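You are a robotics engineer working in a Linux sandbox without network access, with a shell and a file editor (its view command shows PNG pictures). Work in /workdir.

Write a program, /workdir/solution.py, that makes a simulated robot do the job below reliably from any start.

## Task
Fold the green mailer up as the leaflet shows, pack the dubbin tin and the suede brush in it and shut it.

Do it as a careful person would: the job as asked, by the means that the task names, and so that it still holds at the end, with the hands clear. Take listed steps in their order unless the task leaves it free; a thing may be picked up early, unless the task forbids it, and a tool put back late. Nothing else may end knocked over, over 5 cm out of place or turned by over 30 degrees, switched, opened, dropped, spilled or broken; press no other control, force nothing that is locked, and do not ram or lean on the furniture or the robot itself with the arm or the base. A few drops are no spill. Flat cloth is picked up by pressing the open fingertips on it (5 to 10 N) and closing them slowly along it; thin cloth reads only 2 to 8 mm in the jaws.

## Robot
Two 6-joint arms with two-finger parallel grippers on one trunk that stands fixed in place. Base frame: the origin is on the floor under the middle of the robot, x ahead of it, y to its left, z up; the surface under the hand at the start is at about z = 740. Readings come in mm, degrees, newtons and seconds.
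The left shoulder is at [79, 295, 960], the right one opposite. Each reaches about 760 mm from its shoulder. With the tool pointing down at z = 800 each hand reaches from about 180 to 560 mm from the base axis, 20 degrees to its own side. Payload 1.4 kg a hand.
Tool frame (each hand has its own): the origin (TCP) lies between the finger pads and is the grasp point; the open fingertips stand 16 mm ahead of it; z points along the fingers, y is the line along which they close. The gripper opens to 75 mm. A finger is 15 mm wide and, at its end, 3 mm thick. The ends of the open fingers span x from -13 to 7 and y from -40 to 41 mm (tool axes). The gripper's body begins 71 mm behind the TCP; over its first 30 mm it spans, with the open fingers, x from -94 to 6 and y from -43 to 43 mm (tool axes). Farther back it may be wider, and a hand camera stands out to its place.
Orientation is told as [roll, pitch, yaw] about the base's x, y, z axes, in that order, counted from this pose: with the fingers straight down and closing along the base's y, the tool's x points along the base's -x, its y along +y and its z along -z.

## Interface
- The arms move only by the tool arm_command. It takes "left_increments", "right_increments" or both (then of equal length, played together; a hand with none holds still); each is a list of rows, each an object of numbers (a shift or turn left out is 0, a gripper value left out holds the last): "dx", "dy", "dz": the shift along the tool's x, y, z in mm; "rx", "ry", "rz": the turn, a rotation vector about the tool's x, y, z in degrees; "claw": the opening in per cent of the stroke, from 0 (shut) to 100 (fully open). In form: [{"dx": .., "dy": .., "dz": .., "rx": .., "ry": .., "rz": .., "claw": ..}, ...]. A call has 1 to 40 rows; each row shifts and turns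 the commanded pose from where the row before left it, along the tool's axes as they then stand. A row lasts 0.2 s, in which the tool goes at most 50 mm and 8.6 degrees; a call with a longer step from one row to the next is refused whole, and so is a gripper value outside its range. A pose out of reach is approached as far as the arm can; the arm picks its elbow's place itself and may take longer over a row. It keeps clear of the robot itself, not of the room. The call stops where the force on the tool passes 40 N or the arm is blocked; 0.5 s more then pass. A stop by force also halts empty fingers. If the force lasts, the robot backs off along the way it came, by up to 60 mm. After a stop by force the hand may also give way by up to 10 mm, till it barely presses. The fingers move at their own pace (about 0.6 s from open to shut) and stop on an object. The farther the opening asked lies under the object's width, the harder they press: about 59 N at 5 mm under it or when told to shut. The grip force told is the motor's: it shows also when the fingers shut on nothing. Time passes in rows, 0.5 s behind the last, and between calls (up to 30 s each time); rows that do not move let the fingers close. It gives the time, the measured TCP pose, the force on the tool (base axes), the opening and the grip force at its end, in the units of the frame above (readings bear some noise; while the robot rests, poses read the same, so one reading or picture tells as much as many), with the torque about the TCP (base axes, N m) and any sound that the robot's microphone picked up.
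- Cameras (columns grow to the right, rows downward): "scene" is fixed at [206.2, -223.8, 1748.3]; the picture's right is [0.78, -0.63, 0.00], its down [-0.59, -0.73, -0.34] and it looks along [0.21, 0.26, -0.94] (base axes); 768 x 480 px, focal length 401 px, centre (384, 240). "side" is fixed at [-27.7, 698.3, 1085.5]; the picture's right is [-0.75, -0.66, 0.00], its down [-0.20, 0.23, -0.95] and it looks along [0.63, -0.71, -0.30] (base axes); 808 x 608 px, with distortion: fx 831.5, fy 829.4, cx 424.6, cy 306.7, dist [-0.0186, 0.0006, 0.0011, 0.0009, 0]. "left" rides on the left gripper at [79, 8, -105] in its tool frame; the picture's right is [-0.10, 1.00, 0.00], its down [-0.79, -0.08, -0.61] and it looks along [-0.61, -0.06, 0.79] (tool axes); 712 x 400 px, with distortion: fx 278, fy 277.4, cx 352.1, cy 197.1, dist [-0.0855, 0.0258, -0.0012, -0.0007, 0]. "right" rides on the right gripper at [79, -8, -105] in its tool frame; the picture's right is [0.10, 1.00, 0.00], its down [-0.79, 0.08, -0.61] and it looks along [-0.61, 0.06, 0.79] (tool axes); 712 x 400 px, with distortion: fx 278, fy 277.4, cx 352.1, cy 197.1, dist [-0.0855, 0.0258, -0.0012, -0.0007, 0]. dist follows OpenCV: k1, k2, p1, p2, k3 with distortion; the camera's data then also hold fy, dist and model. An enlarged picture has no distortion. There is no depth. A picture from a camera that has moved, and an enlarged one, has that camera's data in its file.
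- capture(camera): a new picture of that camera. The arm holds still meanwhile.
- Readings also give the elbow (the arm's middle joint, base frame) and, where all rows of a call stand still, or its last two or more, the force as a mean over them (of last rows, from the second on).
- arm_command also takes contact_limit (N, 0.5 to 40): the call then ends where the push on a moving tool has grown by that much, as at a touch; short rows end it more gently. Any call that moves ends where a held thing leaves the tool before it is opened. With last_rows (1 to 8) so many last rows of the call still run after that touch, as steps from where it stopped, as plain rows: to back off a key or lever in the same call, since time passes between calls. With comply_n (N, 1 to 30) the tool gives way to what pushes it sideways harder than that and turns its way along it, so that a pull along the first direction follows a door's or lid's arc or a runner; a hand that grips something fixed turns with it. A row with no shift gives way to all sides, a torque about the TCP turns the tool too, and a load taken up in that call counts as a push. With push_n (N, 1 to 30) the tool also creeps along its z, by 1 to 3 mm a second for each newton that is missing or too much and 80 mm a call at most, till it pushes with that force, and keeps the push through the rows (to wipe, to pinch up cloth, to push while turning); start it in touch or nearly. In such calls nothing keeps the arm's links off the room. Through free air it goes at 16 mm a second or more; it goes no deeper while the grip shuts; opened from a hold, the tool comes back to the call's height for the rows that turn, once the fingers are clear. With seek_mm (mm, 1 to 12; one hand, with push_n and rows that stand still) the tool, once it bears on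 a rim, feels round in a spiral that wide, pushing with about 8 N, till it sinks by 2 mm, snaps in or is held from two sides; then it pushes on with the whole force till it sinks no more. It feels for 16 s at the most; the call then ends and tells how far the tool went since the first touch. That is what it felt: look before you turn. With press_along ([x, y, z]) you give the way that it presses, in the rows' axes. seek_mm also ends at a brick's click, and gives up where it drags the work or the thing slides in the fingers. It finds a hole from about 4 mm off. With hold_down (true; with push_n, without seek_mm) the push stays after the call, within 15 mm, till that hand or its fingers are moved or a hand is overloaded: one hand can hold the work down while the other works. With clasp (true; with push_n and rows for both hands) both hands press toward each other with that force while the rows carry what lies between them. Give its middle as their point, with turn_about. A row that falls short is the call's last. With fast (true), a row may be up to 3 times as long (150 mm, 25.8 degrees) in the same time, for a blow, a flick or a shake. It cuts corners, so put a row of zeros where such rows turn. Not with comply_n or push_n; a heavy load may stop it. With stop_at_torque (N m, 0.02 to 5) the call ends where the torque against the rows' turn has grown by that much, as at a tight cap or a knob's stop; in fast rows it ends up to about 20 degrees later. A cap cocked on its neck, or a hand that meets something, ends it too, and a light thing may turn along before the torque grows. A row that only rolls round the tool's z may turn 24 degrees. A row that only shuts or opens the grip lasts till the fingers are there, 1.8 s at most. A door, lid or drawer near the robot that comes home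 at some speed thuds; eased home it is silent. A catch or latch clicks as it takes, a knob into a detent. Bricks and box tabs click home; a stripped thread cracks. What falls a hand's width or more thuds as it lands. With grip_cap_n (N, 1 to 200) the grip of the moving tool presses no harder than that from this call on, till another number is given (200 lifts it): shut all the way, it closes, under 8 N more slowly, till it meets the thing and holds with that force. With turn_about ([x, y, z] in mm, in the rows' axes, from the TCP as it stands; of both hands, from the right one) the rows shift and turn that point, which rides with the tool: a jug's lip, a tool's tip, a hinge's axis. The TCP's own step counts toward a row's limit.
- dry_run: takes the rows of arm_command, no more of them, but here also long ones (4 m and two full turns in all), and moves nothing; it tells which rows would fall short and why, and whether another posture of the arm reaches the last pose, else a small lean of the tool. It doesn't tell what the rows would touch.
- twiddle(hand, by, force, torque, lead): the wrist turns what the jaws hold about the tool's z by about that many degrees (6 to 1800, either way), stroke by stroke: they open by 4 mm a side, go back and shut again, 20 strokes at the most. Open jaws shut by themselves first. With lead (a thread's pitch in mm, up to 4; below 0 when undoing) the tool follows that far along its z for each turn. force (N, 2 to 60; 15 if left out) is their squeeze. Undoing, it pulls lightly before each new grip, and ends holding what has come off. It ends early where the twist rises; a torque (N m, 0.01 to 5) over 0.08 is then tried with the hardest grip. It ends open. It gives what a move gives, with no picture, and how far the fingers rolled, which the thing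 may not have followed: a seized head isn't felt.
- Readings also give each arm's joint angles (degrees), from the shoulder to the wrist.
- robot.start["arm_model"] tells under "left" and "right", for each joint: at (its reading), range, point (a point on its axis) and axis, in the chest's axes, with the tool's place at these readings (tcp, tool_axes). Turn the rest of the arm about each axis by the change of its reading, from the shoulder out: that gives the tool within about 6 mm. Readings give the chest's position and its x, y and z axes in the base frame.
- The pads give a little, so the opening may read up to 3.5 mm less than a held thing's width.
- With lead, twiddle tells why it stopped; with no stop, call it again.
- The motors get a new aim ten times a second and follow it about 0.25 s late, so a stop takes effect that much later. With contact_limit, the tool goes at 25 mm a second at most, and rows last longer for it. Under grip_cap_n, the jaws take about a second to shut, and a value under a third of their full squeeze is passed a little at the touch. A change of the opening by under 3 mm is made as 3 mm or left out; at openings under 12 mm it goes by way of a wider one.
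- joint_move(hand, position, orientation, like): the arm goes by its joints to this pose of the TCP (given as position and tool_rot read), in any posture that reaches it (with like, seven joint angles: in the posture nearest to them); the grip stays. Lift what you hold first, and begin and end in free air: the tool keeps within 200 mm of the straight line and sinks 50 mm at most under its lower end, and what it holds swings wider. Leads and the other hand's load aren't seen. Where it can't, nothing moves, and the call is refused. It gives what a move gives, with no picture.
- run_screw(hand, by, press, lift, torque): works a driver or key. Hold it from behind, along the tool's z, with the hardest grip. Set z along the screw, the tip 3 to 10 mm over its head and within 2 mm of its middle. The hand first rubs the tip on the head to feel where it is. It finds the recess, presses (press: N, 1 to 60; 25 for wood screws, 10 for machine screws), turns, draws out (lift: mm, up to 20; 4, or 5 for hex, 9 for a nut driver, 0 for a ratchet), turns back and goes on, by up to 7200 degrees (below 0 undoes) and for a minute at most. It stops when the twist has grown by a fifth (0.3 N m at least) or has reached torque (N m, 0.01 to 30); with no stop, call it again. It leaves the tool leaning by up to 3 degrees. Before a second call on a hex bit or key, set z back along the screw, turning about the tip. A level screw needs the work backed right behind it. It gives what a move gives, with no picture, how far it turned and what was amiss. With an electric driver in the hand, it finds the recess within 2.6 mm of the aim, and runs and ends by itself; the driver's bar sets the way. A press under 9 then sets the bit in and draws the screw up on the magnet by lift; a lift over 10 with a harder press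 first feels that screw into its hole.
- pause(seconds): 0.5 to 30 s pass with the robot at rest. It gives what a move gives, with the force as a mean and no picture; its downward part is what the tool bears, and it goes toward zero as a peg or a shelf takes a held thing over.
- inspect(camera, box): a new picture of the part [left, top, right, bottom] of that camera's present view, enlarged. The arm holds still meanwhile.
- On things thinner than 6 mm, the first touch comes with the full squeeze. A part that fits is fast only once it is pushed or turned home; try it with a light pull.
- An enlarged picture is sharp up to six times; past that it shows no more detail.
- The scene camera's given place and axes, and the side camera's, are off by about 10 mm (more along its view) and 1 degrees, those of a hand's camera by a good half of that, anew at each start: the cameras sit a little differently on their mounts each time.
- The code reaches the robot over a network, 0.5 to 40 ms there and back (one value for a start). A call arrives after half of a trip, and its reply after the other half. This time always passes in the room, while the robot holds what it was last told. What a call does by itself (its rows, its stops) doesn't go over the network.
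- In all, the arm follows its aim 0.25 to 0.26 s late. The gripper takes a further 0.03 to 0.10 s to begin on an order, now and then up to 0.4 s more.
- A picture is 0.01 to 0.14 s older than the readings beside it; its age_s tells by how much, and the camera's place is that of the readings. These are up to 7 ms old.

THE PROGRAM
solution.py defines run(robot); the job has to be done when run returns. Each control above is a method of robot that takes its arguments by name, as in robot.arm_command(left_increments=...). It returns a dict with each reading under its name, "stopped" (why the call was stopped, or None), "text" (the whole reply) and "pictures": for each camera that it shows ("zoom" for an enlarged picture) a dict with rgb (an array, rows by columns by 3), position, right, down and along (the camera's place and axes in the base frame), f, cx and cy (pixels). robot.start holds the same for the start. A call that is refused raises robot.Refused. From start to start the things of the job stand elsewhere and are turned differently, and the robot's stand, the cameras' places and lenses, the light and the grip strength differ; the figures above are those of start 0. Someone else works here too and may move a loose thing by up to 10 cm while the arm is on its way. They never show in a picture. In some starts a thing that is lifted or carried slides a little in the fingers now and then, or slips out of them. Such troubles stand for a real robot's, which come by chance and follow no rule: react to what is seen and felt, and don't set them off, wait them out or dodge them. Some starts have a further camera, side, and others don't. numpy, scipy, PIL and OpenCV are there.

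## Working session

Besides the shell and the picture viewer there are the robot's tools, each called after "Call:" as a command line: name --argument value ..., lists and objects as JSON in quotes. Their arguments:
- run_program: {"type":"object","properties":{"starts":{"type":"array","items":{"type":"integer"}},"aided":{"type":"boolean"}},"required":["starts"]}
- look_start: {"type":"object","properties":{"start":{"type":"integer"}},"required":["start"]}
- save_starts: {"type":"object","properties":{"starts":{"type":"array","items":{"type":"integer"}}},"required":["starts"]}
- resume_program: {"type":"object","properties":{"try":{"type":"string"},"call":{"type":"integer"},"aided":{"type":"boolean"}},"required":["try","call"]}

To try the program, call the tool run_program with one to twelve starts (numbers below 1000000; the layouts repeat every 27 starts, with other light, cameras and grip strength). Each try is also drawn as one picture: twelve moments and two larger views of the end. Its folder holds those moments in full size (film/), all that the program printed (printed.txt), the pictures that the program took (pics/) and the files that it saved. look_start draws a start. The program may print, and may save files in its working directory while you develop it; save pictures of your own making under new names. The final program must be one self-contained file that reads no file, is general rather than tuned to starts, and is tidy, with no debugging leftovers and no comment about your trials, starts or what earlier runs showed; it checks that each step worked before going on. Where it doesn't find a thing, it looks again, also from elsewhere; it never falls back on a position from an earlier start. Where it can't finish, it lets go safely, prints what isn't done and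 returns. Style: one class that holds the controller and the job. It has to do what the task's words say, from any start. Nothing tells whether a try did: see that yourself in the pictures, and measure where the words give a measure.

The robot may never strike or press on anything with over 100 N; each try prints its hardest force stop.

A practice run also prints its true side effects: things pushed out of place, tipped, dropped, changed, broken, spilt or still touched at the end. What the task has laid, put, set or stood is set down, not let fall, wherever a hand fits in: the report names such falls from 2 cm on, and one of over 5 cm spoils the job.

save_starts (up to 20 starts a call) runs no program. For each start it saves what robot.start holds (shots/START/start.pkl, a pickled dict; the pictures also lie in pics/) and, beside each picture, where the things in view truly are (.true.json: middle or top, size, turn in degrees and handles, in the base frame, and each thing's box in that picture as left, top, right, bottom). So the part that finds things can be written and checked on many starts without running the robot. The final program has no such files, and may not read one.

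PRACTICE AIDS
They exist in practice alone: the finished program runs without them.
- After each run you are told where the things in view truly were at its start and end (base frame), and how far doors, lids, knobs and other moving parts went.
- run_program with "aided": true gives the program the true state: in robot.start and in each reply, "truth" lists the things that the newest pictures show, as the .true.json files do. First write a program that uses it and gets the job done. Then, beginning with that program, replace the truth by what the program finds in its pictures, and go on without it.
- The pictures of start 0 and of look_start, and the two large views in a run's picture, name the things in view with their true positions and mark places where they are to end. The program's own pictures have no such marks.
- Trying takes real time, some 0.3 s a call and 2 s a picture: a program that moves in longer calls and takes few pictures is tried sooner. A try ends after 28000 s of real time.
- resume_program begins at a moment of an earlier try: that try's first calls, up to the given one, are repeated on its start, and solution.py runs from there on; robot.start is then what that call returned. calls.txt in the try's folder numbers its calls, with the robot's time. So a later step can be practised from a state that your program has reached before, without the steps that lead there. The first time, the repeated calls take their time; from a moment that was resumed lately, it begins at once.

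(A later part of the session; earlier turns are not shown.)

```bash
cd /workdir && cat lib1.py
```

```text
import numpy as np, pickle
from PIL import Image
from scipy.spatial.transform import Rotation as Rot
np.set_printoptions(precision=1,suppress=True,linewidth=200)
DOWN=np.diag([-1.,1,-1]); HANDS=('left','right'); TIP=np.array([0,0,16.])
STIFF=np.array([250,300,300,18,25,8.]); JOINTS=[0,1,3,4,5,6]
def unit(v): v=np.array(v,float); return v/np.linalg.norm(v)
def turn(v): return Rot.from_rotvec(v,degrees=True).as_matrix()
def Rz(a): return turn([0,0,a])
def rotvec(R): return Rot.from_matrix(R).as_rotvec(degrees=True)
def rpy(*a): return Rot.from_euler('xyz',a,degrees=True).as_matrix()@DOWN
def torpy(R): return Rot.from_matrix(R@DOWN).as_euler('xyz',degrees=True)
def frame(z,x):
    z=unit(z); x=np.array(x,float); x=unit(x-z*(x@z)); return np.stack([x,np.cross(z,x),z],1)
def lean(az,tilt,cam=-90):
    a=np.radians(az)
    return turn(np.array([-np.sin(a),np.cos(a),0])*tilt)@Rz(cam-180)@DOWN
def mR(R): return np.diag([-1.,1,1])@R@np.diag([1.,-1,1])
def proj(p,P):
    d=np.asarray(P,float)-p['position']; z=d@p['along']
    return np.stack([p['cx']+p['f']*(d@p['right'])/z,p['cy']+p['f']*(d@p['down'])/z],-1)
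SHORT={'front wall':'F','back wall':'B','lid':'lid','tuck flap':'tuck','left front ear':'lfe','right front ear':'rfe','left back ear':'lbe','right back ear':'rbe','left outer wall':'LO','left wall top':'LT','left inner wall':'LI','right outer wall':'RO','right wall top':'RT','right inner wall':'RI','left lid wing':'lw','right lid wing':'rw'}
def arcy(c,r,a0,a1,n,x,sy,z0=1.5):
    r=np.broadcast_to(np.linspace(*r,n) if np.ndim(r) else r,n)
    return [[x,sy*(c+q*np.cos(np.radians(a))),z0+q*np.sin(np.radians(a))] for q,a in zip(r,np.linspace(a0,a1,n))]
def arcx(c,r,a0,a1,n,y,z0=1.5): return [[p[1],p[0],p[2]] for p in arcy(c,r,a0,a1,n,y,1,z0)]
class X:
    def __init__(s,robot,model=None):
        s.r=robot; s.last=robot.start; s.model=robot.start.get('arm_model') or AM
        s.cmd={h:s.pose(h) for h in HANDS}; s.pt={h:TIP for h in HANDS}; s.pics={}; s.A={}; s.shown={}; s.quiet=False; s.n=0; s.m=None
        s.note(); s.log={}
        if 'STATE' in globals() and round(s.last['t'],1) in STATE: s.cmd={h:(np.array(a),np.array(b)) for h,(a,b) in STATE[round(s.last['t'],1)].items()}; print('restored')
    def keep(s): s.log[round(s.last['t'],1)]={h:(a.tolist(),b.tolist()) for h,(a,b) in s.cmd.items()}
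    def pose(s,h): return np.array(s.last[h+'_position'],float),rpy(*s.last[h+'_tool_rot'])
    def note(s,r=None):
        T={t['name']:t for t in (r or s.last).get('truth',[])}; s.T=T
        s.m=T.get('green mailer',s.m)
        for k,v in SHORT.items():
            if 'green mailer '+k in T: s.A[v]=round(T['green mailer '+k]['now'])
    def setM(s): s.Mc=np.array(s.m['centre'][:2]+[740.]); s.MR=Rz(s.m['yaw'])
    def state(s,full=False):
        now=dict(s.A,M=(*[int(v) for v in s.m['centre']],int(s.m['yaw']),s.m['tilt']) if s.m else None)
        o=' '.join(f'{k}={v}' for k,v in now.items() if v!=(0 if full else s.shown.get(k,0))); s.shown=now; return o.replace(', ',',')
    def tip(s,h):
        p,R=s.pose(h); return s.MR.T@(p+R@s.pt[h]-s.Mc)
    def aim(s,h):
        p,R=s.cmd[h]; return s.MR.T@(p+R@s.pt[h]-s.Mc)
    def finger(s,h,R,op,toward): s.pt[h]=np.array([0,np.sign(R[:,1]@np.array(toward,float))*op/2,16.])
    def path(s,h,pts,R=None,op=None,step=30,n=None):
        rows=[]
        if np.ndim(pts[0])==0: pts=[pts]
        for i,p in enumerate(pts):
            p0,R0=s.cmd[h]; R1=R0 if R is None else s.MR@(R[i] if isinstance(R,list) else R)
            a=p0+R0@s.pt[h]; b=s.Mc+s.MR@np.array(p,float); rv=rotvec(R0.T@R1)
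            k=n or max(1,int(np.ceil(max(np.linalg.norm(b-a)/step,np.linalg.norm(rv)/7))))
            for j in range(1,k+1):
                Rj=R0@turn(rv*j/k); pj=a+(b-a)*j/k-Rj@s.pt[h]; pc,Rc=s.cmd[h]
                row=dict(zip(('dx','dy','dz','rx','ry','rz'),map(float,np.r_[Rc.T@(pj-pc),rv/k])))
                if op is not None: row['claw']=op/.75
                rows.append(row); s.cmd[h]=(pj,Rj)
        return rows
    def send(s,rows,tag='',**kw):
        n=max(map(len,rows.values()))
        for i in range(0,n,40):
            s.last=s.r.arm_command(**{h+'_increments':(r+[{'dx':0.}]*n)[:n][i:i+40] for h,r in rows.items()},**kw)
            if s.last['stopped']: break
        s.note()
        for h in rows:
            if not s.quiet or (s.last['stopped'] and 'contact_limit' not in kw): s.report(h,tag,len(rows)>1)
            if s.last['stopped']: s.cmd[h]=(s.pose(h)[0],s.cmd[h][1] if 'contact_limit' in kw else s.pose(h)[1])
            if any(k.startswith(h+' hand out of reach') for k in s.last):
                s.cmd[h]=s.pose(h); s.short=getattr(s,'short',0)+1
                if s.short>3: raise RuntimeError('short')
        s.keep()
        return s.last
    def mv(s,h,pts,R=None,op=None,step=30,n=None,tag='',**kw): return s.send({h:s.path(h,pts,R,op,step,n)},tag,**kw)
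    def free(s,h,pts,R=None,op=None,step=40):
        "move in free air; resync if the hand did not arrive"
        q=s.quiet; s.quiet=True
        s.mv(h,pts,R,op,step); goal=s.aim(h); Rg=s.MR.T@s.cmd[h][1]
        for i in range(3):
            if np.linalg.norm(s.tip(h)-goal)<5 and np.linalg.norm(rotvec(s.pose(h)[1].T@s.MR@Rg))<1.8: break
            if i: print('resync',h,s.tip(h)-goal,rotvec(s.pose(h)[1].T@s.MR@Rg)); s.cmd[h]=s.pose(h)
            s.mv(h,[goal,goal,goal],Rg)
        s.quiet=q
    def report(s,h,tag='',both=False):
        f=lambda v:' '.join('%.0f'%x for x in v)
        a=s.tip(h); snd=[l[:70] for l in s.last['text'].split('\n') if not l.startswith(('t:','left_','right_','chest','stopped','left joints','right joints'))]; o=HANDS[h=='left']; Fo=s.MR.T@np.array(s.last[o+'_contact_force'])
        if np.linalg.norm(Fo)>4 and not both: snd.append('other '+f(Fo))
        print(f"[{s.last['t']}] {tag} {h[0]} at {f(a[:2])} {a[2]:.1f} e({f(s.aim(h)-a)}) F({f(s.MR.T@np.array(s.last[h+'_contact_force']))}) op{s.last[h+'_opening']:.0f} |",s.state(),(s.last['stopped'] or '')[:9],*snd)
    def wait(s,t,h=None):
        s.last=s.r.pause(seconds=t); s.note()
        if h: s.report(h,f'wait{t}')
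    def give(s,h,F):
        "shift of the command that makes the tool push with F (mailer axes)"
        m=s.model[h]; q=s.last[h+'_joint angles']; R=np.eye(3); t=np.array(s.last['chest position'],float); Jm=[]
        p,Q=s.pose(h); p=p+Q@s.pt[h]
        for i in JOINTS:
            ax=unit(m['axis'][i]); c=np.array(m['point'][i]); Jm.append(np.cross(R@ax,p-R@c-t))
            r=turn(ax*(q[i]-m['at'][i])); t=R@(c-r@c)+t; R=R@r
        Jm=np.array(Jm)@s.MR; F=np.array(F,float)
        return Jm.T@(Jm@F/STIFF/1000)+F*.05
    def touch(s,h,x,y,R=None,op=None,z0=40):
        s.free(h,[[x,y,z0],[x,y,11]],R,op); a=s.aim(h)
        s.mv(h,[x,y,-10],step=3,contact_limit=4,tag='touch')
        z=s.tip(h)[2]; Rc=s.cmd[h][1]; s.cmd[h]=(s.Mc+s.MR@[x,y,z]-Rc@s.pt[h],Rc)
        return z
    def press(s,h,f=15):
        s.mv(h,s.tip(h)+s.give(h,[0,0,-f]),n=3,tag='press')
    def snap(s,cam,box=None,save=True):
        r=s.r.capture(camera=cam) if box is None else s.r.inspect(camera=cam,box=[int(b) for b in box])
        p=r['pictures'][cam if box is None else 'zoom']; s.note(r)
        if box is None: s.pics[cam]=p
        if save:
            Image.fromarray(p['rgb']).save(f'a{s.n}.png')
            pickle.dump((p,{k:v for k,v in s.last.items() if k!='pictures'},r.get('truth')),open(f'a{s.n}.pkl','wb')); s.n+=1
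    def look(s,cam='side',P=(0,20,40),r=170):
        if cam not in s.pics: s.snap(cam,save=False)
        p=s.pics[cam]; W=s.Mc+s.MR@np.array(P,float); c=proj(p,W); k=r*p['f']/((W-p['position'])@p['along'])
        h,w=p['rgb'].shape[:2]; kx=k*w/h
        s.snap(cam,[max(0,c[0]-kx),max(0,c[1]-k),min(w,c[0]+kx),min(h,c[1]+k)])
def run(robot):
    d=X(robot)
    if d.m: d.setM()
    try: go(d)
    finally: pickle.dump(d.log,open('state.pkl','wb')); print('END',d.state(True)); print("\n"*3000)
AM= {'left': {'at': [15.23, 12.32, 0.0, 97.32, 70.07, 90.26, 14.8], 'range': [[-148.0, 173.0], [-88.0, 118.0], [0.0, 0.0], [2.0, 175.0], [-88.0, 88.0], [2.0, 178.0], [-118.0, 118.0]], 'point': [[60.0, 300.0, -40.9], [79.3, 294.7, 0.0], [79.3, 294.7, 0.0], [133.6, 279.9, 257.9], [375.7, 214.0, 232.1], [414.2, 203.6, 158.3], [376.3, 214.1, 122.8]], 'axis': [[0.0, 0.0, -1.0], [0.2627, 0.9649, 0.0], [0.0, 0.0, 0.0], [0.2627, 0.9649, 0.0], [0.2627, 0.9649, 0.0], [0.9649, -0.2627, 0.0053], [-0.0063, -0.003, 1.0]], 'slides': [False, False, False, False, False, False, False], 'tcp': [333.2, 214.8, -8.4], 'tool_axes': [[-1.0, 0.0076, -0.0063], [0.0075, 1.0, 0.0031], [0.0063, 0.003, -1.0]]}, 'right': {'at': [-21.62, 6.71, 0.0, 104.23, 69.56, 90.55, -21.11], 'range': [[-148.0, 173.0], [-88.0, 118.0], [0.0, 0.0], [2.0, 175.0], [-88.0, 88.0], [2.0, 178.0], [-118.0, 118.0]], 'point': [[60.0, -300.0, -40.9], [78.6, -307.3, 0.0], [78.6, -307.3, 0.0], [107.3, -318.7, 262.2], [339.9, -410.9, 230.7], [376.0, -425.3, 156.4], [338.9, -410.9, 121.4]], 'axis': [[0.0, 0.0, 1.0], [0.3685, 0.9296, 0.0], [0.0, 0.0, 0.0], [0.3685, 0.9296, 0.0], [0.3685, 0.9296, 0.0], [-0.9296, 0.3685, 0.0085], [-0.0115, -0.0058, -0.9999]], 'slides': [False, False, False, False, False, False, False], 'tcp': [293.4, -411.3, -9.1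], 'tool_axes': [[-0.9999, 0.009, 0.0114], [0.0089, 0.9999, -0.0059], [-0.0115, -0.0058, -0.9999]]}}
def slide(d,x,y,yaw,r=85,c=(0,0),f=5,tilt=14,lag=12):
    d.setM(); c0=d.Mc.copy(); yaw0=d.m['yaw']; da=(yaw-yaw0+180)%360-180
    d.Mc=np.array([0,0,740.]); d.MR=np.eye(3); d.pt={h:np.array([3,0,16.]) for h in HANDS}
    pc=c0-d.Mc+Rz(yaw0)@[*c,0]; P={}; R=lean(180,tilt,180); al=[float(v) for v in R.T@[0,0,-1.]]
    for h,s in zip(HANDS,(1,-1)):
        P[h]=pc+Rz(-da/2)@[0,s*r,0]
        d.free(h,[*P[h][:2],120],R,0)
    q=d.quiet; d.quiet=True
    for h in HANDS: P[h][2]=d.touch(h,*P[h][:2])
    d.send({h:d.path(h,P[h],n=3) for h in HANDS},'press',push_n=f,press_along=al); d.quiet=q
    n=int(max(abs(da)/5,np.hypot(x-c0[0],y-c0[1])/8))+1; a=np.array([*c0[:2],0]); b=np.array([x,y,0]); W={}
    for h in HANDS:
        w=[a+(b-a)*t+Rz(da*t)@(P[h]-a) for t in np.arange(0,n+1)/n]; W[h]=w[1:]+[w[-1]+unit(w[-1]-w[-2])*lag]
    d.send({h:d.path(h,W[h],n=1) for h in HANDS},'slide',push_n=f,press_along=al)
    for h in HANDS: d.cmd[h]=(d.cmd[h][0]*[1,1,0]+d.pose(h)[0]*[0,0,1]-[0,0,5],d.cmd[h][1])
    d.quiet=True
    d.send({h:d.path(h,[d.tip(h)+[0,0,3],d.tip(h)+[0,0,110]],n=3) for h in HANDS},'up'); d.quiet=q
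    d.setM(); d.pt={h:TIP for h in HANDS}
def hold(d,h,x,y,R,f=20):
    q=d.quiet; d.quiet=True; d.pt[h]=TIP
    z=d.touch(h,x,y,R,0,40); d.quiet=q
    d.mv(h,[x,y,z],n=5,push_n=f,hold_down=True,press_along=[float(v) for v in R.T@[0,0,-1.]],tag='hold')
def flift(d,h,hinge,out,L,R0,top=48,follow=.5,pre=15,op=75,gap=7):
    "friction-lift a flap; hinge: point on its crease, out: its direction, R0: upright hand"
    out=np.array([*out,0.]); hinge=np.array([*hinge,0.]); up=np.array([0,0,1.]); ax=np.cross(up,out)
    R=turn(ax*10)@R0; d.finger(h,R,op,out); q=d.quiet; d.quiet=True
    p=hinge+out*(L+gap); z=d.touch(h,*p[:2],R,op); d.quiet=q
    d.mv(h,[p+up*(z-1),hinge+out*(L-pre)+up*(z-1)],[R,turn(ax*13)@R0],step=5,tag=f'z{z:.1f} load')
    A=np.linspace(0,top,7)[1:]; dr=lambda a:out*np.cos(np.radians(a))+up*np.sin(np.radians(a))
    d.mv(h,[hinge+up*z+dr(a)*L-dr(a*follow)*pre for a in A],[turn(ax*(13-a*follow))@R0 for a in A],n=1,tag='lift')
    d.mv(h,[hinge+up*z+dr(top)*(L+6),hinge+up*z+dr(top*.7)*(L+14)],turn(ax*10)@R0,step=8,tag='off')
    return z
def down(d,h): return [float(v) for v in d.cmd[h][1].T@[0,0,-1.]]
def hold(d,h,x,y,R,f=20):
    q=d.quiet; d.quiet=True; d.pt[h]=TIP
    z=d.touch(h,x,y,R,0,40); d.quiet=q
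    g=d.give(h,[0,0,-f]); print('give',g)
    d.mv(h,np.array([x,y,z])+g*[1,1,.8],n=5,push_n=f,hold_down=True,press_along=down(d,h),tag='hold')
def raise_flap(d,h,hinge,out,L,R0,pre=15,gap=7,end=143,r2=None,then=None):
    out=np.array([*out,0.]); hinge=np.array([*hinge,0.]); up=np.array([0,0,1.]); ax=np.cross(up,out)
    Rt=lambda t:turn(ax*t)@R0
    dr=lambda a:out*np.cos(np.radians(a))+up*np.sin(np.radians(a))
    d.finger(h,Rt(10),75,out); q=d.quiet; d.quiet=True
    p=hinge+out*(L+gap); z=d.touch(h,*p[:2],Rt(10),75); d.quiet=q
    if then: then()
    d.mv(h,[p+up*(z-1),hinge+out*(L-pre)+up*(z-1)],[Rt(10),Rt(13)],step=5,tag=f'z{z:.1f} load')
    A=np.linspace(0,62,8)[1:]
    d.mv(h,[hinge+up*z+dr(a)*L-dr(a*.3)*pre*(1-a/100) for a in A],Rt(13),n=1,tag='lift')
    d.mv(h,d.aim(h)-up*3,op=25,n=4,tag='close'); d.finger(h,Rt(13),25,out)
    r=r2 or L-12; A=np.linspace(100,end,5)
    d.mv(h,[hinge+up*(z+1.5)+dr(a)*r+dr(a-90)*1.5 for a in A],[Rt(13+(a-100)*.4) for a in A],n=1,tag='over')
    return z
def chain(d,h,hinge,out,L,R0,top,pre=20,gap=7,then=None,da=4,grp=2):
    out=np.array([*out,0.]); hinge=np.array([*hinge,0.]); up=np.array([0,0,1.]); ax=np.cross(up,out)
    Rt=lambda t:turn(ax*t)@R0
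    dr=lambda a:out*np.cos(np.radians(a))+up*np.sin(np.radians(a))
    d.finger(h,Rt(8),75,out); q=d.quiet; d.quiet=True
    p=hinge+out*(L+gap); z=d.touch(h,*p[:2],Rt(8),75); d.quiet=q
    if then: then()
    d.mv(h,[p+up*(z-1),hinge+out*(L-pre)+up*(z-1.5)],[Rt(8),Rt(11)],step=5,tag=f'z{z:.1f} load')
    A=np.arange(da,top+1,da)
    for i in range(0,len(A),grp):
        d.mv(h,[hinge+up*z+dr(a)*(L-pre) for a in A[i:i+grp]],Rt(11),n=1,tag='lift')
    d.mv(h,[hinge+up*z+dr(top*.8)*(L-pre),hinge+up*z+dr(top*.6)*(L-5),hinge+up*z+dr(top*.5)*(L+20)],step=15,tag='off')
def lift_off(d,h,dz=60):
    q=d.quiet; d.quiet=True; t=d.tip(h); d.mv(h,[t+[0,0,-3],t+[0,0,dz]],n=3,tag='liftoff'); d.cmd[h]=d.pose(h); d.keep(); d.quiet=q
def tuck_edge(B,lid,tuck,F=0,l3=42.4):
    a=np.radians(np.cumsum([F,B,lid,tuck])); l=np.array([107,49.1,103.5,l3])
    return np.array([0,-53.5+l@np.cos(a),1.5+l@np.sin(a)])
def step1(d,h='right',o='left',cam=0):
    H=lean(-90,12,cam)
    d.free(o,[0,-72,80],H,0)
    d.snap(o,save=False); d.setM()
    R=lean(90,8,cam); d.finger(h,R,75,(0,1,0))
    d.free(h,[0,256,60],R,75); d.snap(h,save=False)
    z=d.touch(h,0,256,R,75); hold(d,o,0,-72,H,24); pre=30
    d.mv(h,[[0,256,z-1],[0,248.5-pre,z-1.5]],[R,lean(90,12,cam)],step=5,tag='load')
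    d.mv(h,[tuck_edge(*w)+[0,-pre,z+1.5] for w in [(4,4,1),(8,9,2),(12,15,4),(14,21,5),(14,27,5),(14,32,5)]],n=2,tag='lift')
    d.mv(h,[tuck_edge(8,32,3)+[0,-5,0],tuck_edge(3,28,2)+[0,25,0],[0,300,80]],tag='off')
def sweep(d,h,hinge,out,R0,W,z=0,n=1,tag='sweep'):
    "W: (angle, radius, lean)"
    out=np.array([*out,0.]); hinge=np.array([*hinge,1.5+z]); up=np.array([0,0,1.]); ax=np.cross(up,out)
    d.mv(h,[hinge+(out*np.cos(np.radians(a))+up*np.sin(np.radians(a)))*r for a,r,t in W],[turn(ax*t)@R0 for a,r,t in W],step=10,tag=tag)
def carry(d,h,g,R,x,y,yaw):
    "grip the front wall at g with orientation R, then bring the box to x,y,yaw"
    d.pt[h]=np.zeros(3); g=np.array(g,float)
    d.free(h,[g+[0,0,70],g+[0,0,40]],R,34); d.mv(h,g,tag='down')
    d.mv(h,g,op=0,n=6,grip_cap_n=15,tag='grip')
    c=d.MR.T@(np.array([x,y,740.])-d.Mc); da=(yaw-d.m['yaw']+180)%360-180; n=int(abs(da)/6)+3; T=np.arange(1,n+1)/n
< truncated lines 217-284 >
...o(x,z,t,op,tag,**k):
        R=wl(s,t); old=d.aim(h); d.finger(h,R,op,(s,0,0)); d.mv(h,P([x,0,z]),R,op,step=8,tag=tag,**k)
    go(165,37,35,46,'pre'); go(120,37,35,46,'a'); go(89,37,35,46,'b'); d.snap(h)
    go(89,36,18,44,'c'); go(89,32,3,36,'d'); d.snap(h); go(89,20,0,28,'e'); go(89,13,0,20,'f'); d.snap(h)
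    d.pt[h]=TIP; d.mv(h,P([85,0,13]),op=0,n=6,grip_cap_n=25,tag='pinch'); d.snap(h); d.wait(2,h)
    d.mv(h,d.aim(h),op=30,n=4,tag='open'); d.mv(h,d.aim(h)+[0,0,70],tag='up'); d.snap(h)
def jaws(d,h,op,**k):
    d.send({h:[{'claw':op/.75}]},'jaws',**k)
def wall1(d,s):
    h,o,P,L=side(s); R=wl(s,8); d.finger(h,R,75,(s,0,0))
    d.free(h,[P([198,0,120]),P([198,0,50])],R,75); d.snap(h,save=False); d.setM()
    z=d.touch(h,s*198,0,R,75); pre=14
    d.mv(h,[P([198,0,z-1]),P([189.8-pre,0,z-1])],[R,wl(s,12)],step=5,tag='load')
    d.mv(h,[P([174,0,z+12]),P([168,0,z+25]),P([156,0,z+35]),P([140,0,z+38])],step=6,tag='lift')
    d.mv(h,[P([128,0,z+36])],step=6,tag='lift')
    d.mv(h,[P([170,0,38]),P([205,0,45]),P([215,0,90])],tag='off'); jaws(d,h,0); return z
def wall2(d,s,z):
    h,o,P,L=side(s); d.pt[h]=TIP
    d.free(h,[P([215,0,60]),P([200,0,14])],wl(s,50),0)
    W=lambda a,r:P([88.2+r*np.cos(np.radians(a)),0,z+1+r*np.sin(np.radians(a))])
    d.mv(h,[W(3,80),W(4,62)],step=10,tag='in')
    d.mv(h,[W(15,56),W(28,50)],step=10,tag='up')
    d.mv(h,[W(40,42),W(65,38),W(95,38)],wl(s,45),step=10,tag='up'); d.snap(h); d.wait(6)
    d.mv(h,[P([130,0,38]),P([175,0,40])],tag='rel'); d.mv(h,P([160,0,55]),wl(s,35)); jaws(d,h,46)
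def wall2(d,s,z):
    h,o,P,L=side(s); d.pt[h]=TIP
    d.free(h,[P([215,0,60]),P([200,0,14])],wl(s,52),0)
    W=lambda a,r:P([88.2+r*np.cos(np.radians(a)),0,z+1+r*np.sin(np.radians(a))])
    d.mv(h,[W(3,85),W(4,70)],step=10,tag='in')
    d.mv(h,[W(15,68),W(30,66)],step=10,tag='up')
    d.mv(h,[W(45,64),W(60,62)],wl(s,45),step=10,tag='up')
    d.mv(h,[W(78,60),W(95,58)],wl(s,40),step=10,tag='up'); d.snap(h); d.wait(6)
    d.mv(h,[P([130,0,58]),P([175,0,50])],tag='rel'); d.mv(h,P([160,0,55]),wl(s,35)); jaws(d,h,46)
def wall1(d,s):
    h,o,P,L=side(s); R=wl(s,8); d.finger(h,R,75,(s,0,0))
    d.free(h,[P([198,0,120]),P([198,0,50])],R,75); d.snap(h,save=False); d.setM()
    z=d.touch(h,s*198,0,R,75); pre=16
    d.mv(h,[P([198,0,z-1]),P([189.8-pre,0,z-1])],[R,wl(s,12)],step=5,tag='load')
    d.mv(h,[P([172,0,z+12]),P([166,0,z+25]),P([154,0,z+34]),P([136,0,z+34])],step=6,tag='lift')
    d.mv(h,[P([114,0,z+27])],step=6,tag='lift')
    d.mv(h,[P([160,0,38]),P([205,0,45]),P([215,0,60])],tag='off'); jaws(d,h,0); return z
def wall2(d,s,z):
    h,o,P,L=side(s); d.pt[h]=TIP
    d.free(h,[P([205,0,40]),P([190,0,12])],wl(s,52),0)
    W=lambda a,r:P([88.2+r*np.cos(np.radians(a)),0,z+1+r*np.sin(np.radians(a))])
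    d.mv(h,[W(4,80),W(5,66)],step=10,tag='in')
    d.mv(h,[W(17,64),W(32,62)],step=10,tag='up')
    d.mv(h,[W(50,61),W(65,60)],wl(s,45),step=10,tag='up')
    d.mv(h,[W(80,59),W(96,58)],step=10,tag='up'); d.snap(h); d.wait(6)
    d.mv(h,[P([130,0,66]),P([165,0,80])],tag='rel'); jaws(d,h,62)
def wall3(d,s,z):
    h,o,P,L=side(s); d.pt[h]=TIP; R=wl(s,3)
    def go(x,z,op,tag,**k): d.mv(h,P([x,0,z]),R,op,step=6,tag=tag,**k)
    d.free(h,P([160,0,80]),R)
    go(112,76,62,'a'); go(94,62,62,'b'); go(88,46,62,'c'); d.snap(h)
    go(87,36,50,'d'); d.snap(h); go(86,24,38,'e'); go(85,15,26,'f'); d.snap(h)
    d.mv(h,P([85,0,15]),op=0,n=6,grip_cap_n=25,tag='pinch'); d.snap(h); d.wait(2,h)
    jaws(d,h,30); d.mv(h,d.aim(h)+[0,0,70],tag='up'); d.snap(h)
def wall1(d,s):
    h,o,P,L=side(s); R=wl(s,8); d.finger(h,R,75,(s,0,0))
    d.free(h,[P([198,0,120]),P([198,0,50])],R,75); d.snap(h,save=False); d.setM()
    z=d.touch(h,s*198,0,R,75); pre=15
    d.mv(h,[P([198,0,z-1]),P([189.8-pre,0,z-1])],[R,wl(s,12)],step=5,tag='load')
    d.mv(h,[P([174,0,z+12]),P([169,0,z+25]),P([160,0,z+36]),P([148,0,z+43])],step=6,tag='lift')
    d.mv(h,[P([180,0,45]),P([215,0,50])],tag='off'); jaws(d,h,0); return z
def wall2(d,s,z):
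    h,o,P,L=side(s); d.pt[h]=TIP
    d.free(h,[P([215,0,40])],wl(s,52),0); z=d.touch(h,s*205,0)
    W=lambda a,r:P([88.2+r*np.cos(np.radians(a)),0,z+1+r*np.sin(np.radians(a))])
    d.mv(h,[P([200,0,z+1]),P([160,0,z+1]),P([152,0,z+9])],step=10,tag='in')
    d.mv(h,[P([138,0,z+19])],step=6,tag='pre')
    d.mv(h,[P([120,0,z+23])],step=6,tag='pre'); d.wait(3)
    d.mv(h,[P([150,0,z+18]),P([165,0,z+10])],step=10,tag='back')
    d.mv(h,[W(6,66),W(17,64),W(32,63)],step=10,tag='up')
    d.mv(h,[W(50,63),W(65,62)],wl(s,45),step=10,tag='up')
    d.mv(h,[W(80,60),W(96,58)],step=10,tag='up'); d.snap(h); d.wait(6)
    d.mv(h,[P([130,0,66]),P([165,0,80])],tag='rel'); jaws(d,h,62)
def wall1(d,s):
    h,o,P,L=side(s); R=wl(s,8); d.finger(h,R,75,(s,0,0))
    d.free(h,[P([198,0,120]),P([198,0,50])],R,75); d.snap(h,save=False); d.setM()
    z=d.touch(h,s*198,0,R,75); pre=15
    d.mv(h,[P([198,0,z-1]),P([189.8-pre,0,z-1])],[R,wl(s,12)],step=5,tag='load')
    d.mv(h,[P([174,0,z+12]),P([169,0,z+25]),P([160,0,z+36]),P([148,0,z+42])],step=6,tag='lift')
    d.mv(h,[P([132,0,z+42])],step=6,tag='pre')
    d.mv(h,[P([122,0,z+38]),P([108,0,z+33])],step=6,tag='pre'); d.wait(3)
    d.mv(h,[P([180,0,45]),P([205,0,50])],tag='off'); jaws(d,h,0); return z
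def wall2(d,s,z):
    h,o,P,L=side(s); d.pt[h]=TIP
    d.free(h,[P([205,0,40]),P([190,0,12])],wl(s,52),0)
    W=lambda a,r:P([88.2+r*np.cos(np.radians(a)),0,z+1+r*np.sin(np.radians(a))])
    d.mv(h,[W(4,80),W(5,64)],step=10,tag='in')
    d.mv(h,[W(17,62),W(32,61)],step=10,tag='up')
    d.mv(h,[W(50,60),W(65,60)],wl(s,45),step=10,tag='up')
    d.mv(h,[W(80,59),W(96,58)],step=10,tag='up'); d.snap(h); d.wait(6)
    d.mv(h,[P([130,0,66]),P([185,0,80])],tag='rel'); jaws(d,h,62)
def wall3(d,s,z):
    h,o,P,L=side(s); d.pt[h]=TIP; R=wl(s,3)
    def go(x,z,op,tag,**k): d.mv(h,P([x,0,z]),R,op,step=6,tag=tag,**k)
    d.free(h,P([180,0,76]),R)
    go(112,74,62,'a'); go(94,62,62,'b'); go(88,46,62,'c'); d.snap(h)
    go(87,36,50,'d'); d.snap(h); go(86,26,38,'e'); go(85,19,26,'f'); d.snap(h)
    d.mv(h,P([85,0,18]),op=0,n=6,grip_cap_n=25,tag='pinch'); d.snap(h); d.wait(2,h)
    jaws(d,h,30); d.mv(h,d.aim(h)+[0,0,70],tag='up'); d.snap(h)
def wall2(d,s,z):
    h,o,P,L=side(s); d.pt[h]=TIP; e=lambda a:np.array([np.cos(np.radians(a)),0,np.sin(np.radians(a))])
    W=lambda a,b,r=20:P(np.array([88.2,0,z])+49.1*e(a)+r*e(b))
    jaws(d,h,44); d.free(h,[W(0,76,85),W(0,76,55)],wl(s,14)); d.mv(h,W(0,76),tag='down')
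    d.mv(h,W(0,76),op=0,n=6,grip_cap_n=10,tag='grip')
    for A in (((15,80),(30,88)),((45,96),(60,104)),((75,112),(90,118))):
        d.mv(h,[W(a,b) for a,b in A],[wl(s,90-b) for a,b in A],step=8,tag='up')
    d.snap(h); d.wait(6); jaws(d,h,30)
    d.mv(h,[W(80,110,45),W(70,100,80)],wl(s,0),tag='rel'); jaws(d,h,62); d.mv(h,P([180,0,120]))
def wall2(d,s,z):
    h,o,P,L=side(s); d.pt[h]=TIP; e=lambda a:np.array([np.cos(np.radians(a)),0,np.sin(np.radians(a))])
    W=lambda a,b,r=20:P(np.array([88.2,0,z])+49.1*e(a)+r*e(b))
    jaws(d,h,44); d.free(h,[W(0,76,85),W(0,76,55)],wl(s,14)); d.mv(h,W(0,76),tag='down')
    d.mv(h,W(0,76),op=0,n=6,grip_cap_n=10,tag='grip')
    for A in (((15,78),(30,82)),((45,86),(60,90),(76,94))):
        d.mv(h,[W(a,b) for a,b in A],[wl(s,90-b) for a,b in A],step=8,tag='up')
    d.wait(5); jaws(d,h,30)
    d.mv(h,[W(70,94,45),W(60,90,70)],wl(s,0),tag='rel'); d.mv(h,P([180,0,100]),wl(s,20),48)
def wall3(d,s,z):
    h,o,P,L=side(s)
    def go(x,z,t,op,tag,**k):
        R=wl(s,t); d.finger(h,R,op,(s,0,0)); d.mv(h,P([x,0,z]),R,op,step=8,tag=tag,**k)
    go(195,60,38,48,'pre'); go(185,38,38,48,'pre'); go(118,38,38,48,'a'); go(87,38,38,48,'b'); d.snap(h)
    go(89,31,22,44,'c'); go(91,28,9,38,'d'); d.snap(h); go(91,22,2,28,'e'); d.snap(h)
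    d.pt[h]=TIP; d.mv(h,P([85,0,19]),op=0,n=6,grip_cap_n=25,tag='pinch'); d.snap(h); d.wait(2,h)
    jaws(d,h,30); d.mv(h,d.aim(h)+[0,0,70],tag='up'); d.snap(h)
def ears(d,s):
    h,o,P,L=side(s); d.pt[h]=TIP; U=L(-15,58,-105); jaws(d,h,0)
    d.free(h,[P([170,-70,110]),P([130,-92,60]),P([118,-90,17])],U); d.snap(h,save=False); d.setM()
    d.mv(h,[P([116,-48,16]),P([104,-30,17])],step=10,tag='f1')
    d.mv(h,[P([84,-27,20])],step=10,tag='f2')
    d.mv(h,P([54,-36,21]),step=10,tag='f3'); d.wait(6)
    d.mv(h,[P([90,-25,19]),P([135,-15,25])],step=20,tag='frel')
    d.free(h,[P([165,0,25]),P([170,100,20]),P([116,96,17])],L(-32,58,-122))
    d.mv(h,[P([114,52,16]),P([104,32,17])],step=10,tag='b1')
    d.mv(h,[P([84,28,20])],step=10,tag='b2')
    d.mv(h,P([55,35,21]),step=10,tag='b3'); d.wait(6)
    d.mv(h,[P([90,25,19]),P([135,10,30]),P([170,0,60])],step=20,tag='brel')
def nudge(d,s):
    h,o,P,L=side(s); d.pt[h]=TIP; jaws(d,h,0)
    d.free(h,[P([190,0,110]),P([190,95,60]),P([130,95,30]),P([68,85,28])],L(0,58,-90))
    d.mv(h,P([68,52,28]),step=6,tag='nB'); d.wait(2); d.mv(h,P([68,80,28]),step=3,tag='nB')
    d.mv(h,[P([130,95,30]),P([190,95,60]),P([190,0,110]),P([150,-95,90])],step=40)
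    d.free(h,[P([80,-90,50]),P([55,-85,30])],L(-60,45,-120))
    d.mv(h,P([55,-52,30]),step=6,tag='nF'); d.wait(2); d.mv(h,P([55,-80,30]),step=3,tag='nF')
    d.mv(h,[P([80,-90,100]),P([180,-20,110])])
def pin(d,s):
    h,o,P,L=side(s); jaws(d,h,0); d.pt[h]=TIP
    d.free(h,[P([110,-10,130]),P([45,0,90])],L(-10,28,0)); hold(d,h,*P([42,0,0])[:2],L(-10,28,0),20)
def unpin(d,s):
    h,o,P,L=side(s); lift_off(d,h,80); d.free(h,P([190,-20,130]),L(-10,28,-45))
def wall3(d,s,z):
    h,o,P,L=side(s)
    def go(x,z,t,op,tag,**k):
        R=wl(s,t); d.finger(h,R,op,(s,0,0)); d.mv(h,P([x,0,z]),R,op,step=8,tag=tag,**k)
    jaws(d,h,48); d.quiet=True; go(195,90,38,48,'pre'); go(195,60,38,48,'pre'); go(185,38,38,48,'pre'); d.quiet=False; go(118,38,38,48,'a'); go(87,38,38,48,'b')
    go(94,31,22,44,'c'); go(95,28,9,38,'d'); d.snap(h); go(93,22,2,28,'e'); d.snap(h)
    d.pt[h]=TIP; d.mv(h,P([85,0,19]),op=0,n=6,grip_cap_n=25,tag='pinch'); d.snap(h); d.wait(2,h)
    jaws(d,h,30); d.mv(h,d.aim(h)+[0,0,70],tag='up'); d.snap(h)
def pin(d,s,x=42):
    h,o,P,L=side(s); jaws(d,h,0); d.pt[h]=TIP
    d.free(h,[P([110,-10,150]),P([x+25,0,110]),P([x+8,0,60])],L(-10,26,0)); hold(d,h,*P([x,0,0])[:2],L(-10,26,0),20)
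def unpin(d,s):
    h,o,P,L=side(s); q=d.quiet; d.quiet=True; t=d.tip(h); d.mv(h,d.aim(h)+[0,0,100]+P([10,0,0]),n=5,tag='liftoff'); d.cmd[h]=d.pose(h); d.quiet=q; d.free(h,P([190,-20,130]),L(-10,28,-45))
def wall3(d,s,z):
    h,o,P,L=side(s)
    def go(x,z,t,op,tag,**k):
        R=wl(s,t); d.finger(h,R,op,(s,0,0)); d.mv(h,P([x,0,z]),R,op,step=8,tag=tag,**k)
    jaws(d,h,48); d.quiet=True; go(195,90,38,48,'pre'); go(195,60,38,48,'pre'); go(185,38,38,48,'pre'); d.quiet=False; go(118,38,38,48,'a'); go(87,38,38,48,'b')
    go(94,31,22,44,'c'); go(96,26,9,38,'d'); d.snap(h); go(96,16,2,28,'e'); go(95,9,0,22,'f'); d.snap(h)
    d.pt[h]=TIP; d.mv(h,P([85,0,10]),op=0,n=6,grip_cap_n=30,tag='pinch')
    jaws(d,h,22); d.mv(h,P([85,0,30]),n=3,tag='up'); d.mv(h,d.aim(h),op=0,n=6,grip_cap_n=18,tag='soft')
    for i in range(6):
        d.mv(h,d.aim(h)+[0,0,-4],n=1,tag='down')
        if 'heard' in d.last: break
    jaws(d,h,26); d.mv(h,P([85,0,90]),tag='up'); d.snap(h)
def pack(d,h,name,az,op,x,y,zg):
    t=d.T[name]; R=wl(1,0,33); d.pt[h]=TIP
    d.Mc=np.array(t['centre'][:2]+[740.]); d.MR=Rz(az+90); jaws(d,h,75)
    d.free(h,[[0,-20,120],[0,4,50]],R); d.mv(h,[0,4,zg],step=10,tag='down'); d.mv(h,d.aim(h),op=0,n=6,grip_cap_n=20,tag='grip')
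    d.mv(h,[0,4,70],tag='lift'); d.setM(); s=1 if h=='right' else -1; d.mv(h,[s*250,d.aim(h)[1],80]); d.free(h,[s*250,-20,100],R); d.free(h,[[s*120,y-20,100],[x,y-10,100],[x,y+4,85]],R); d.snap(h); d.setM(); print(d.T[name])
    d.mv(h,[x,y+4,40],step=10,tag='in'); d.mv(h,[x,y+4,0],step=4,contact_limit=4,tag='set')
    jaws(d,h,op); d.mv(h,[[x,y,50],[x,y-30,130]],tag='up'); d.snap(h); print(d.MR.T@(np.array(d.T[name]['centre'])-d.Mc),d.T[name]['yaw'])
    s=1 if h=='right' else -1; d.free(h,[s*190,-30,140])
def wing(d,s):
    h,o,P,L=side(s); d.pt[h]=d.pt[o]=TIP; jaws(d,o,28); jaws(d,h,0)
    d.free(o,[P([-120,-40,120]),P([-85,-20,65])],wl(-s,0,35)); d.mv(o,P([-85,-20,30]),step=10); d.mv(o,d.aim(o),op=0,n=6,grip_cap_n=20,tag='grip')
    d.mv(o,d.aim(o)+[0,0,-3],n=2,tag='hold')
    d.free(h,[P([190,0,110]),P([170,95,95]),P([104,88,90])],L(-32,58,-122)); d.snap(h,save=False); d.setM()
    for p in ((102,46,88),(94,30,88),(76,31,89),(62,40,90),(50,52,90)): d.mv(h,P(p),step=10,tag='w')
    d.snap(h); d.wait(6,h); d.mv(h,[P([76,20,90]),P([120,10,95]),P([190,-20,120])],step=20,tag='rel')
    jaws(d,o,28); d.mv(o,[P([-85,-25,70]),P([-130,-50,110]),P([-190,-30,130])],tag='up')
def ridge(th): return np.array([0,53.5-103.5*np.cos(np.radians(th)),50.6+103.5*np.sin(np.radians(th))])
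def tuckpt(th,t,r,out=0):
    a=np.radians(th-t); return ridge(th)+r*np.array([0,-np.cos(a),np.sin(a)])+out*np.array([0,np.sin(a),np.cos(a)])
def tuck1(d,h='right'):
    R=lambda t:lean(-90,t,0)@turn([0,-8,0]); X=np.array([10,0,0]); d.pt[h]=TIP; jaws(d,h,60)
    d.free(h,[[100,-20,200],X+tuckpt(94,26,60)+[0,12,0]],R(24)); d.snap(h); d.setM()
    d.mv(h,X+tuckpt(94,26,16)+[0,5,0],step=10,tag='over'); d.mv(h,X+tuckpt(94,26,16),op=0,n=6,grip_cap_n=20,tag='grip')
    for W in (((97,40),(100,60)),((102,80),(104,98))):
        d.mv(h,[X+tuckpt(a,t,16)-[0,0,3] for a,t in W],[R(90-a+t) for a,t in W],step=10,tag='bend')
    d.snap(h); d.wait(6,h)
    for W in (((90,82),(75,67)),((60,52),),((42,32),)):
        d.mv(h,[X+tuckpt(a,t,16)-[0,0,3] for a,t in W],[R(90-a+t) for a,t in W],step=10,tag='lower')
    d.snap(h); d.wait(5,h); d.mv(h,X+tuckpt(58,48,16),R(80),tag='back'); jaws(d,h,40); d.mv(h,d.aim(h)+[0,-50,10],tag='off'); d.look('side',(0,0,70),120)
def TR(s,t): return lean(-90,t,0 if s>0 else 180)@turn([0,-25,0])
def griplid(d,s,th):
    h,o,P,L=side(s); d.pt[h]=TIP; jaws(d,h,60); g=tuckpt(th,th-80,12)
    d.free(h,[P([150,-20,200]),g+P([20,-6,45])],TR(s,10)); d.snap(h)
    d.mv(h,g,step=10,tag='over'); d.mv(h,g,op=0,n=6,grip_cap_n=50,tag='grip'); d.mv(h,g,n=4,push_n=5,press_along=down(d,h),hold_down=True,tag='press')
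def droplid(d,s):
    h,o,P,L=side(s); jaws(d,h,50); d.mv(h,d.aim(h)+P([25,-6,50]),n=3,tag='up'); d.cmd[h]=d.pose(h); d.free(h,[P([150,-20,200]),P([200,-20,150])],L(-32,40,-90))
def wing(d,s):
    h,o,P,L=side(s); d.pt[h]=TIP; jaws(d,h,0)
    d.free(h,[P([190,0,120]),P([170,95,115]),P([104,88,116])],L(-32,58,-122))
    for p in ((104,45,118),(100,28,118),(86,20,118),(62,26,118),(46,42,118),(42,56,118)): d.mv(h,P(p),step=10,tag='w')
    d.snap(h); d.wait(6,h); d.mv(h,[P([70,15,118]),P([120,5,118]),P([190,-20,130])],step=20,tag='rel')
def tuck1(d,s):
    h,o,P,L=side(s)
    for a,t in ((92,30),(94,50),(96,70),(98,88)):
        R=TR(s,90-a+t); d.mv(h,tuckpt(a,t,12),R,step=10,tag='bend',push_n=6,press_along=[float(v) for v in TR(s,80-a+t).T@[0,0,-1.]])
    d.snap(h); d.wait(6,h); d.mv(h,tuckpt(88,55,12),TR(s,57),tag='back'); jaws(d,h,40); d.mv(h,d.aim(h)+[15,-40,25],tag='off'); d.cmd[h]=d.pose(h); d.look('side',(0,0,90),130)
```

```bash
cd /workdir && sed -n 214,286p lib1.py
```

```text
    d.free(h,[g+[0,0,70],g+[0,0,40]],R,34); d.mv(h,g,tag='down')
    d.mv(h,g,op=0,n=6,grip_cap_n=15,tag='grip')
    c=d.MR.T@(np.array([x,y,740.])-d.Mc); da=(yaw-d.m['yaw']+180)%360-180; n=int(abs(da)/6)+3; T=np.arange(1,n+1)/n
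    d.mv(h,[c*t+Rz(da*t)@g+[0,0,2] for t in T],[Rz(da*t)@R for t in T],n=1,tag='turn')
    d.mv(h,d.aim(h),op=34,n=4,tag='open'); d.mv(h,d.aim(h)+[0,0,80],tag='up'); d.snap(h,save=False); d.setM(); d.pt[h]=TIP
def side(s):
    "hand, other hand, point mirror, orientation maker for side s=+1 (right) or -1"
    return HANDS[s>0],HANDS[s<0],(lambda p:np.array(p,float)*[s,1,1]),(lambda az,t,cam:lean(az,t,cam) if s>0 else lean(180-az,t,180-cam))
def earpt(sy,a,r,z,off=6):
    a=np.radians(a); y0=56.5 if sy<0 else 59
    return [84.8+r*np.cos(a)+off*np.sin(a),sy*(y0-r*np.sin(a)+off*np.cos(a)),z]
def ears(d,s,end=150):
    h,o,P,L=side(s); d.pt[h]=TIP
    d.free(o,[P([-70,-10,120]),P([-45,0,70])],L(190,28,180),0); hold(d,o,*P([-45,0,0])[:2],L(190,28,180),20)
    d.free(h,[P([150,-75,110]),P([120,-78,60]),P([120,-78,18])],L(0,40,0),0); d.snap(h,save=False); d.setM()
    d.mv(h,[P(earpt(-1,a,33,18)) for a in (0,30,60,90)],step=10,tag='f90')
    d.mv(h,[P(earpt(-1,a,33,18)) for a in (120,end)],L(10,40,0),step=10,tag='fend'); d.snap(h); d.wait(8)
    d.mv(h,[P(earpt(-1,a,36,18)) for a in (120,90,60)],step=20,tag='frel')
    d.free(h,[P([160,0,30]),P([165,82,25]),P([124,82,24])],L(-20,45,0))
    d.mv(h,[P(earpt(1,a,36,22)) for a in (0,30)],step=10,tag='b30')
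    d.mv(h,[P(earpt(1,a,33,18)) for a in (60,90)],L(-22,42,0),step=10,tag='b90')
    d.mv(h,[P(earpt(1,a,33,18)) for a in (120,end)],L(-32,42,0),step=10,tag='bend'); d.snap(h); d.wait(8)
    d.mv(h,[P(earpt(1,a,36,18)) for a in (120,90)]+[P([130,10,30]),P([150,0,90])],step=20,tag='brel')
def ears(d,s,end=150):
    h,o,P,L=side(s); d.pt[h]=TIP
    d.free(h,[P([150,-75,110]),P([124,-74,60]),P([124,-72,14])],L(-55,42,0),0); d.snap(h,save=False); d.setM()
    for a,az in ((0,-55),(30,-45),(60,-25),(90,0),(120,20),(end,30)):
        d.mv(h,P(earpt(-1,a,37,13,3)),L(az,42,0),step=10,tag=f'f{a}')
    d.snap(h); d.wait(8)
    d.mv(h,[P(earpt(-1,a,38,18)) for a in (120,90,60)],L(0,42,0),step=20,tag='frel')
    d.free(h,[P([160,0,30]),P([165,82,25]),P([126,82,24])],L(-15,45,0))
    for a,az,z in ((0,-15,20),(30,-10,15),(60,-10,13),(90,-15,13),(120,-25,13),(end,-35,13)):
        d.mv(h,P(earpt(1,a,37,z,3)),L(az,44,0),step=10,tag=f'b{a}')
    d.snap(h); d.wait(8)
    d.mv(h,[P(earpt(1,a,38,18)) for a in (120,90)]+[P([130,10,30]),P([150,0,90])],step=20,tag='brel')
def ears(d,s,end=150):
    h,o,P,L=side(s); d.pt[h]=TIP; U=L(-35,44,0)
    d.free(h,[P([150,-75,110]),P([120,-76,60]),P([118,-74,17])],U,0); d.snap(h,save=False); d.setM()
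    d.mv(h,[P([115,-44,17]),P([98,-33,18]),P([80,-31,19])],step=10,tag='f1')
    d.mv(h,P([72,-34,19]),L(28,44,0),step=10,tag='f2')
    d.mv(h,P([54,-38,19]),step=10,tag='f3')
    d.snap(h); d.wait(8)
    d.mv(h,[P([90,-25,19]),P([125,-15,25])],step=20,tag='frel')
    d.free(h,[P([160,0,30]),P([165,96,20]),P([122,96,13])],U)
    d.mv(h,P([118,60,13]),step=10,tag='b1')
    d.mv(h,[P([100,42,15]),P([80,38,18])],step=10,tag='b2')
    d.mv(h,P([54,39,19]),step=10,tag='b3')
    d.snap(h); d.wait(8)
    d.mv(h,[P([90,30,19]),P([130,10,30]),P([150,0,90])],step=20,tag='brel')
def wl(s,out,back=22):
    "hand for the side wall: camera toward the robot, top leaning out by out"
    return turn([0,s*out,0])@lean(-90,back,-90)
def wall1(d,s):
    h,o,P,L=side(s); R=wl(s,8); d.finger(h,R,75,(s,0,0))
    d.free(h,[P([198,0,120]),P([198,0,50])],R,75); d.snap(h,save=False); d.setM()
    z=d.touch(h,s*198,0,R,75); pre=14
    d.mv(h,[P([198,0,z-1]),P([189.8-pre,0,z-1])],[R,wl(s,12)],step=5,tag='load')
    for A in ((10,20,30),(40,50,60),(70,80)):
        d.mv(h,[P([141+(49-pre*(1-a/110))*np.cos(np.radians(a)),0,z+(49-pre*a/90)*np.sin(np.radians(a))]) for a in A],n=1,tag='lift')
    d.mv(h,[P([170,0,35]),P([215,0,40]),P([225,0,90])],tag='off'); return z
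def wall2(d,s,z):
    h,o,P,L=side(s); d.pt[h]=TIP
    d.free(h,[P([215,0,70]),P([200,0,12])],wl(s,50),0)
    W=lambda a,r:P([88.2+r*np.cos(np.radians(a)),0,z+1+r*np.sin(np.radians(a))])
    d.mv(h,[W(3,80),W(4,64)],step=10,tag='in')
    d.mv(h,[W(15,58),W(28,52)],step=10,tag='up')
    d.mv(h,[W(40,42),W(65,38),W(92,38)],wl(s,45),step=10,tag='up'); d.snap(h); d.wait(6)
    d.mv(h,[P([130,0,38]),P([175,0,36])],tag='rel')
def wall3(d,s,z):
    h,o,P,L=side(s)
    def go(x,z,t,op,tag,**k):
        R=wl(s,t); old=d.aim(h); d.finger(h,R,op,(s,0,0)); d.mv(h,P([x,0,z]),R,op,step=8,tag=tag,**k)
    go(165,37,35,46,'pre'); go(120,37,35,46,'a'); go(89,37,35,46,'b'); d.snap(h)
```

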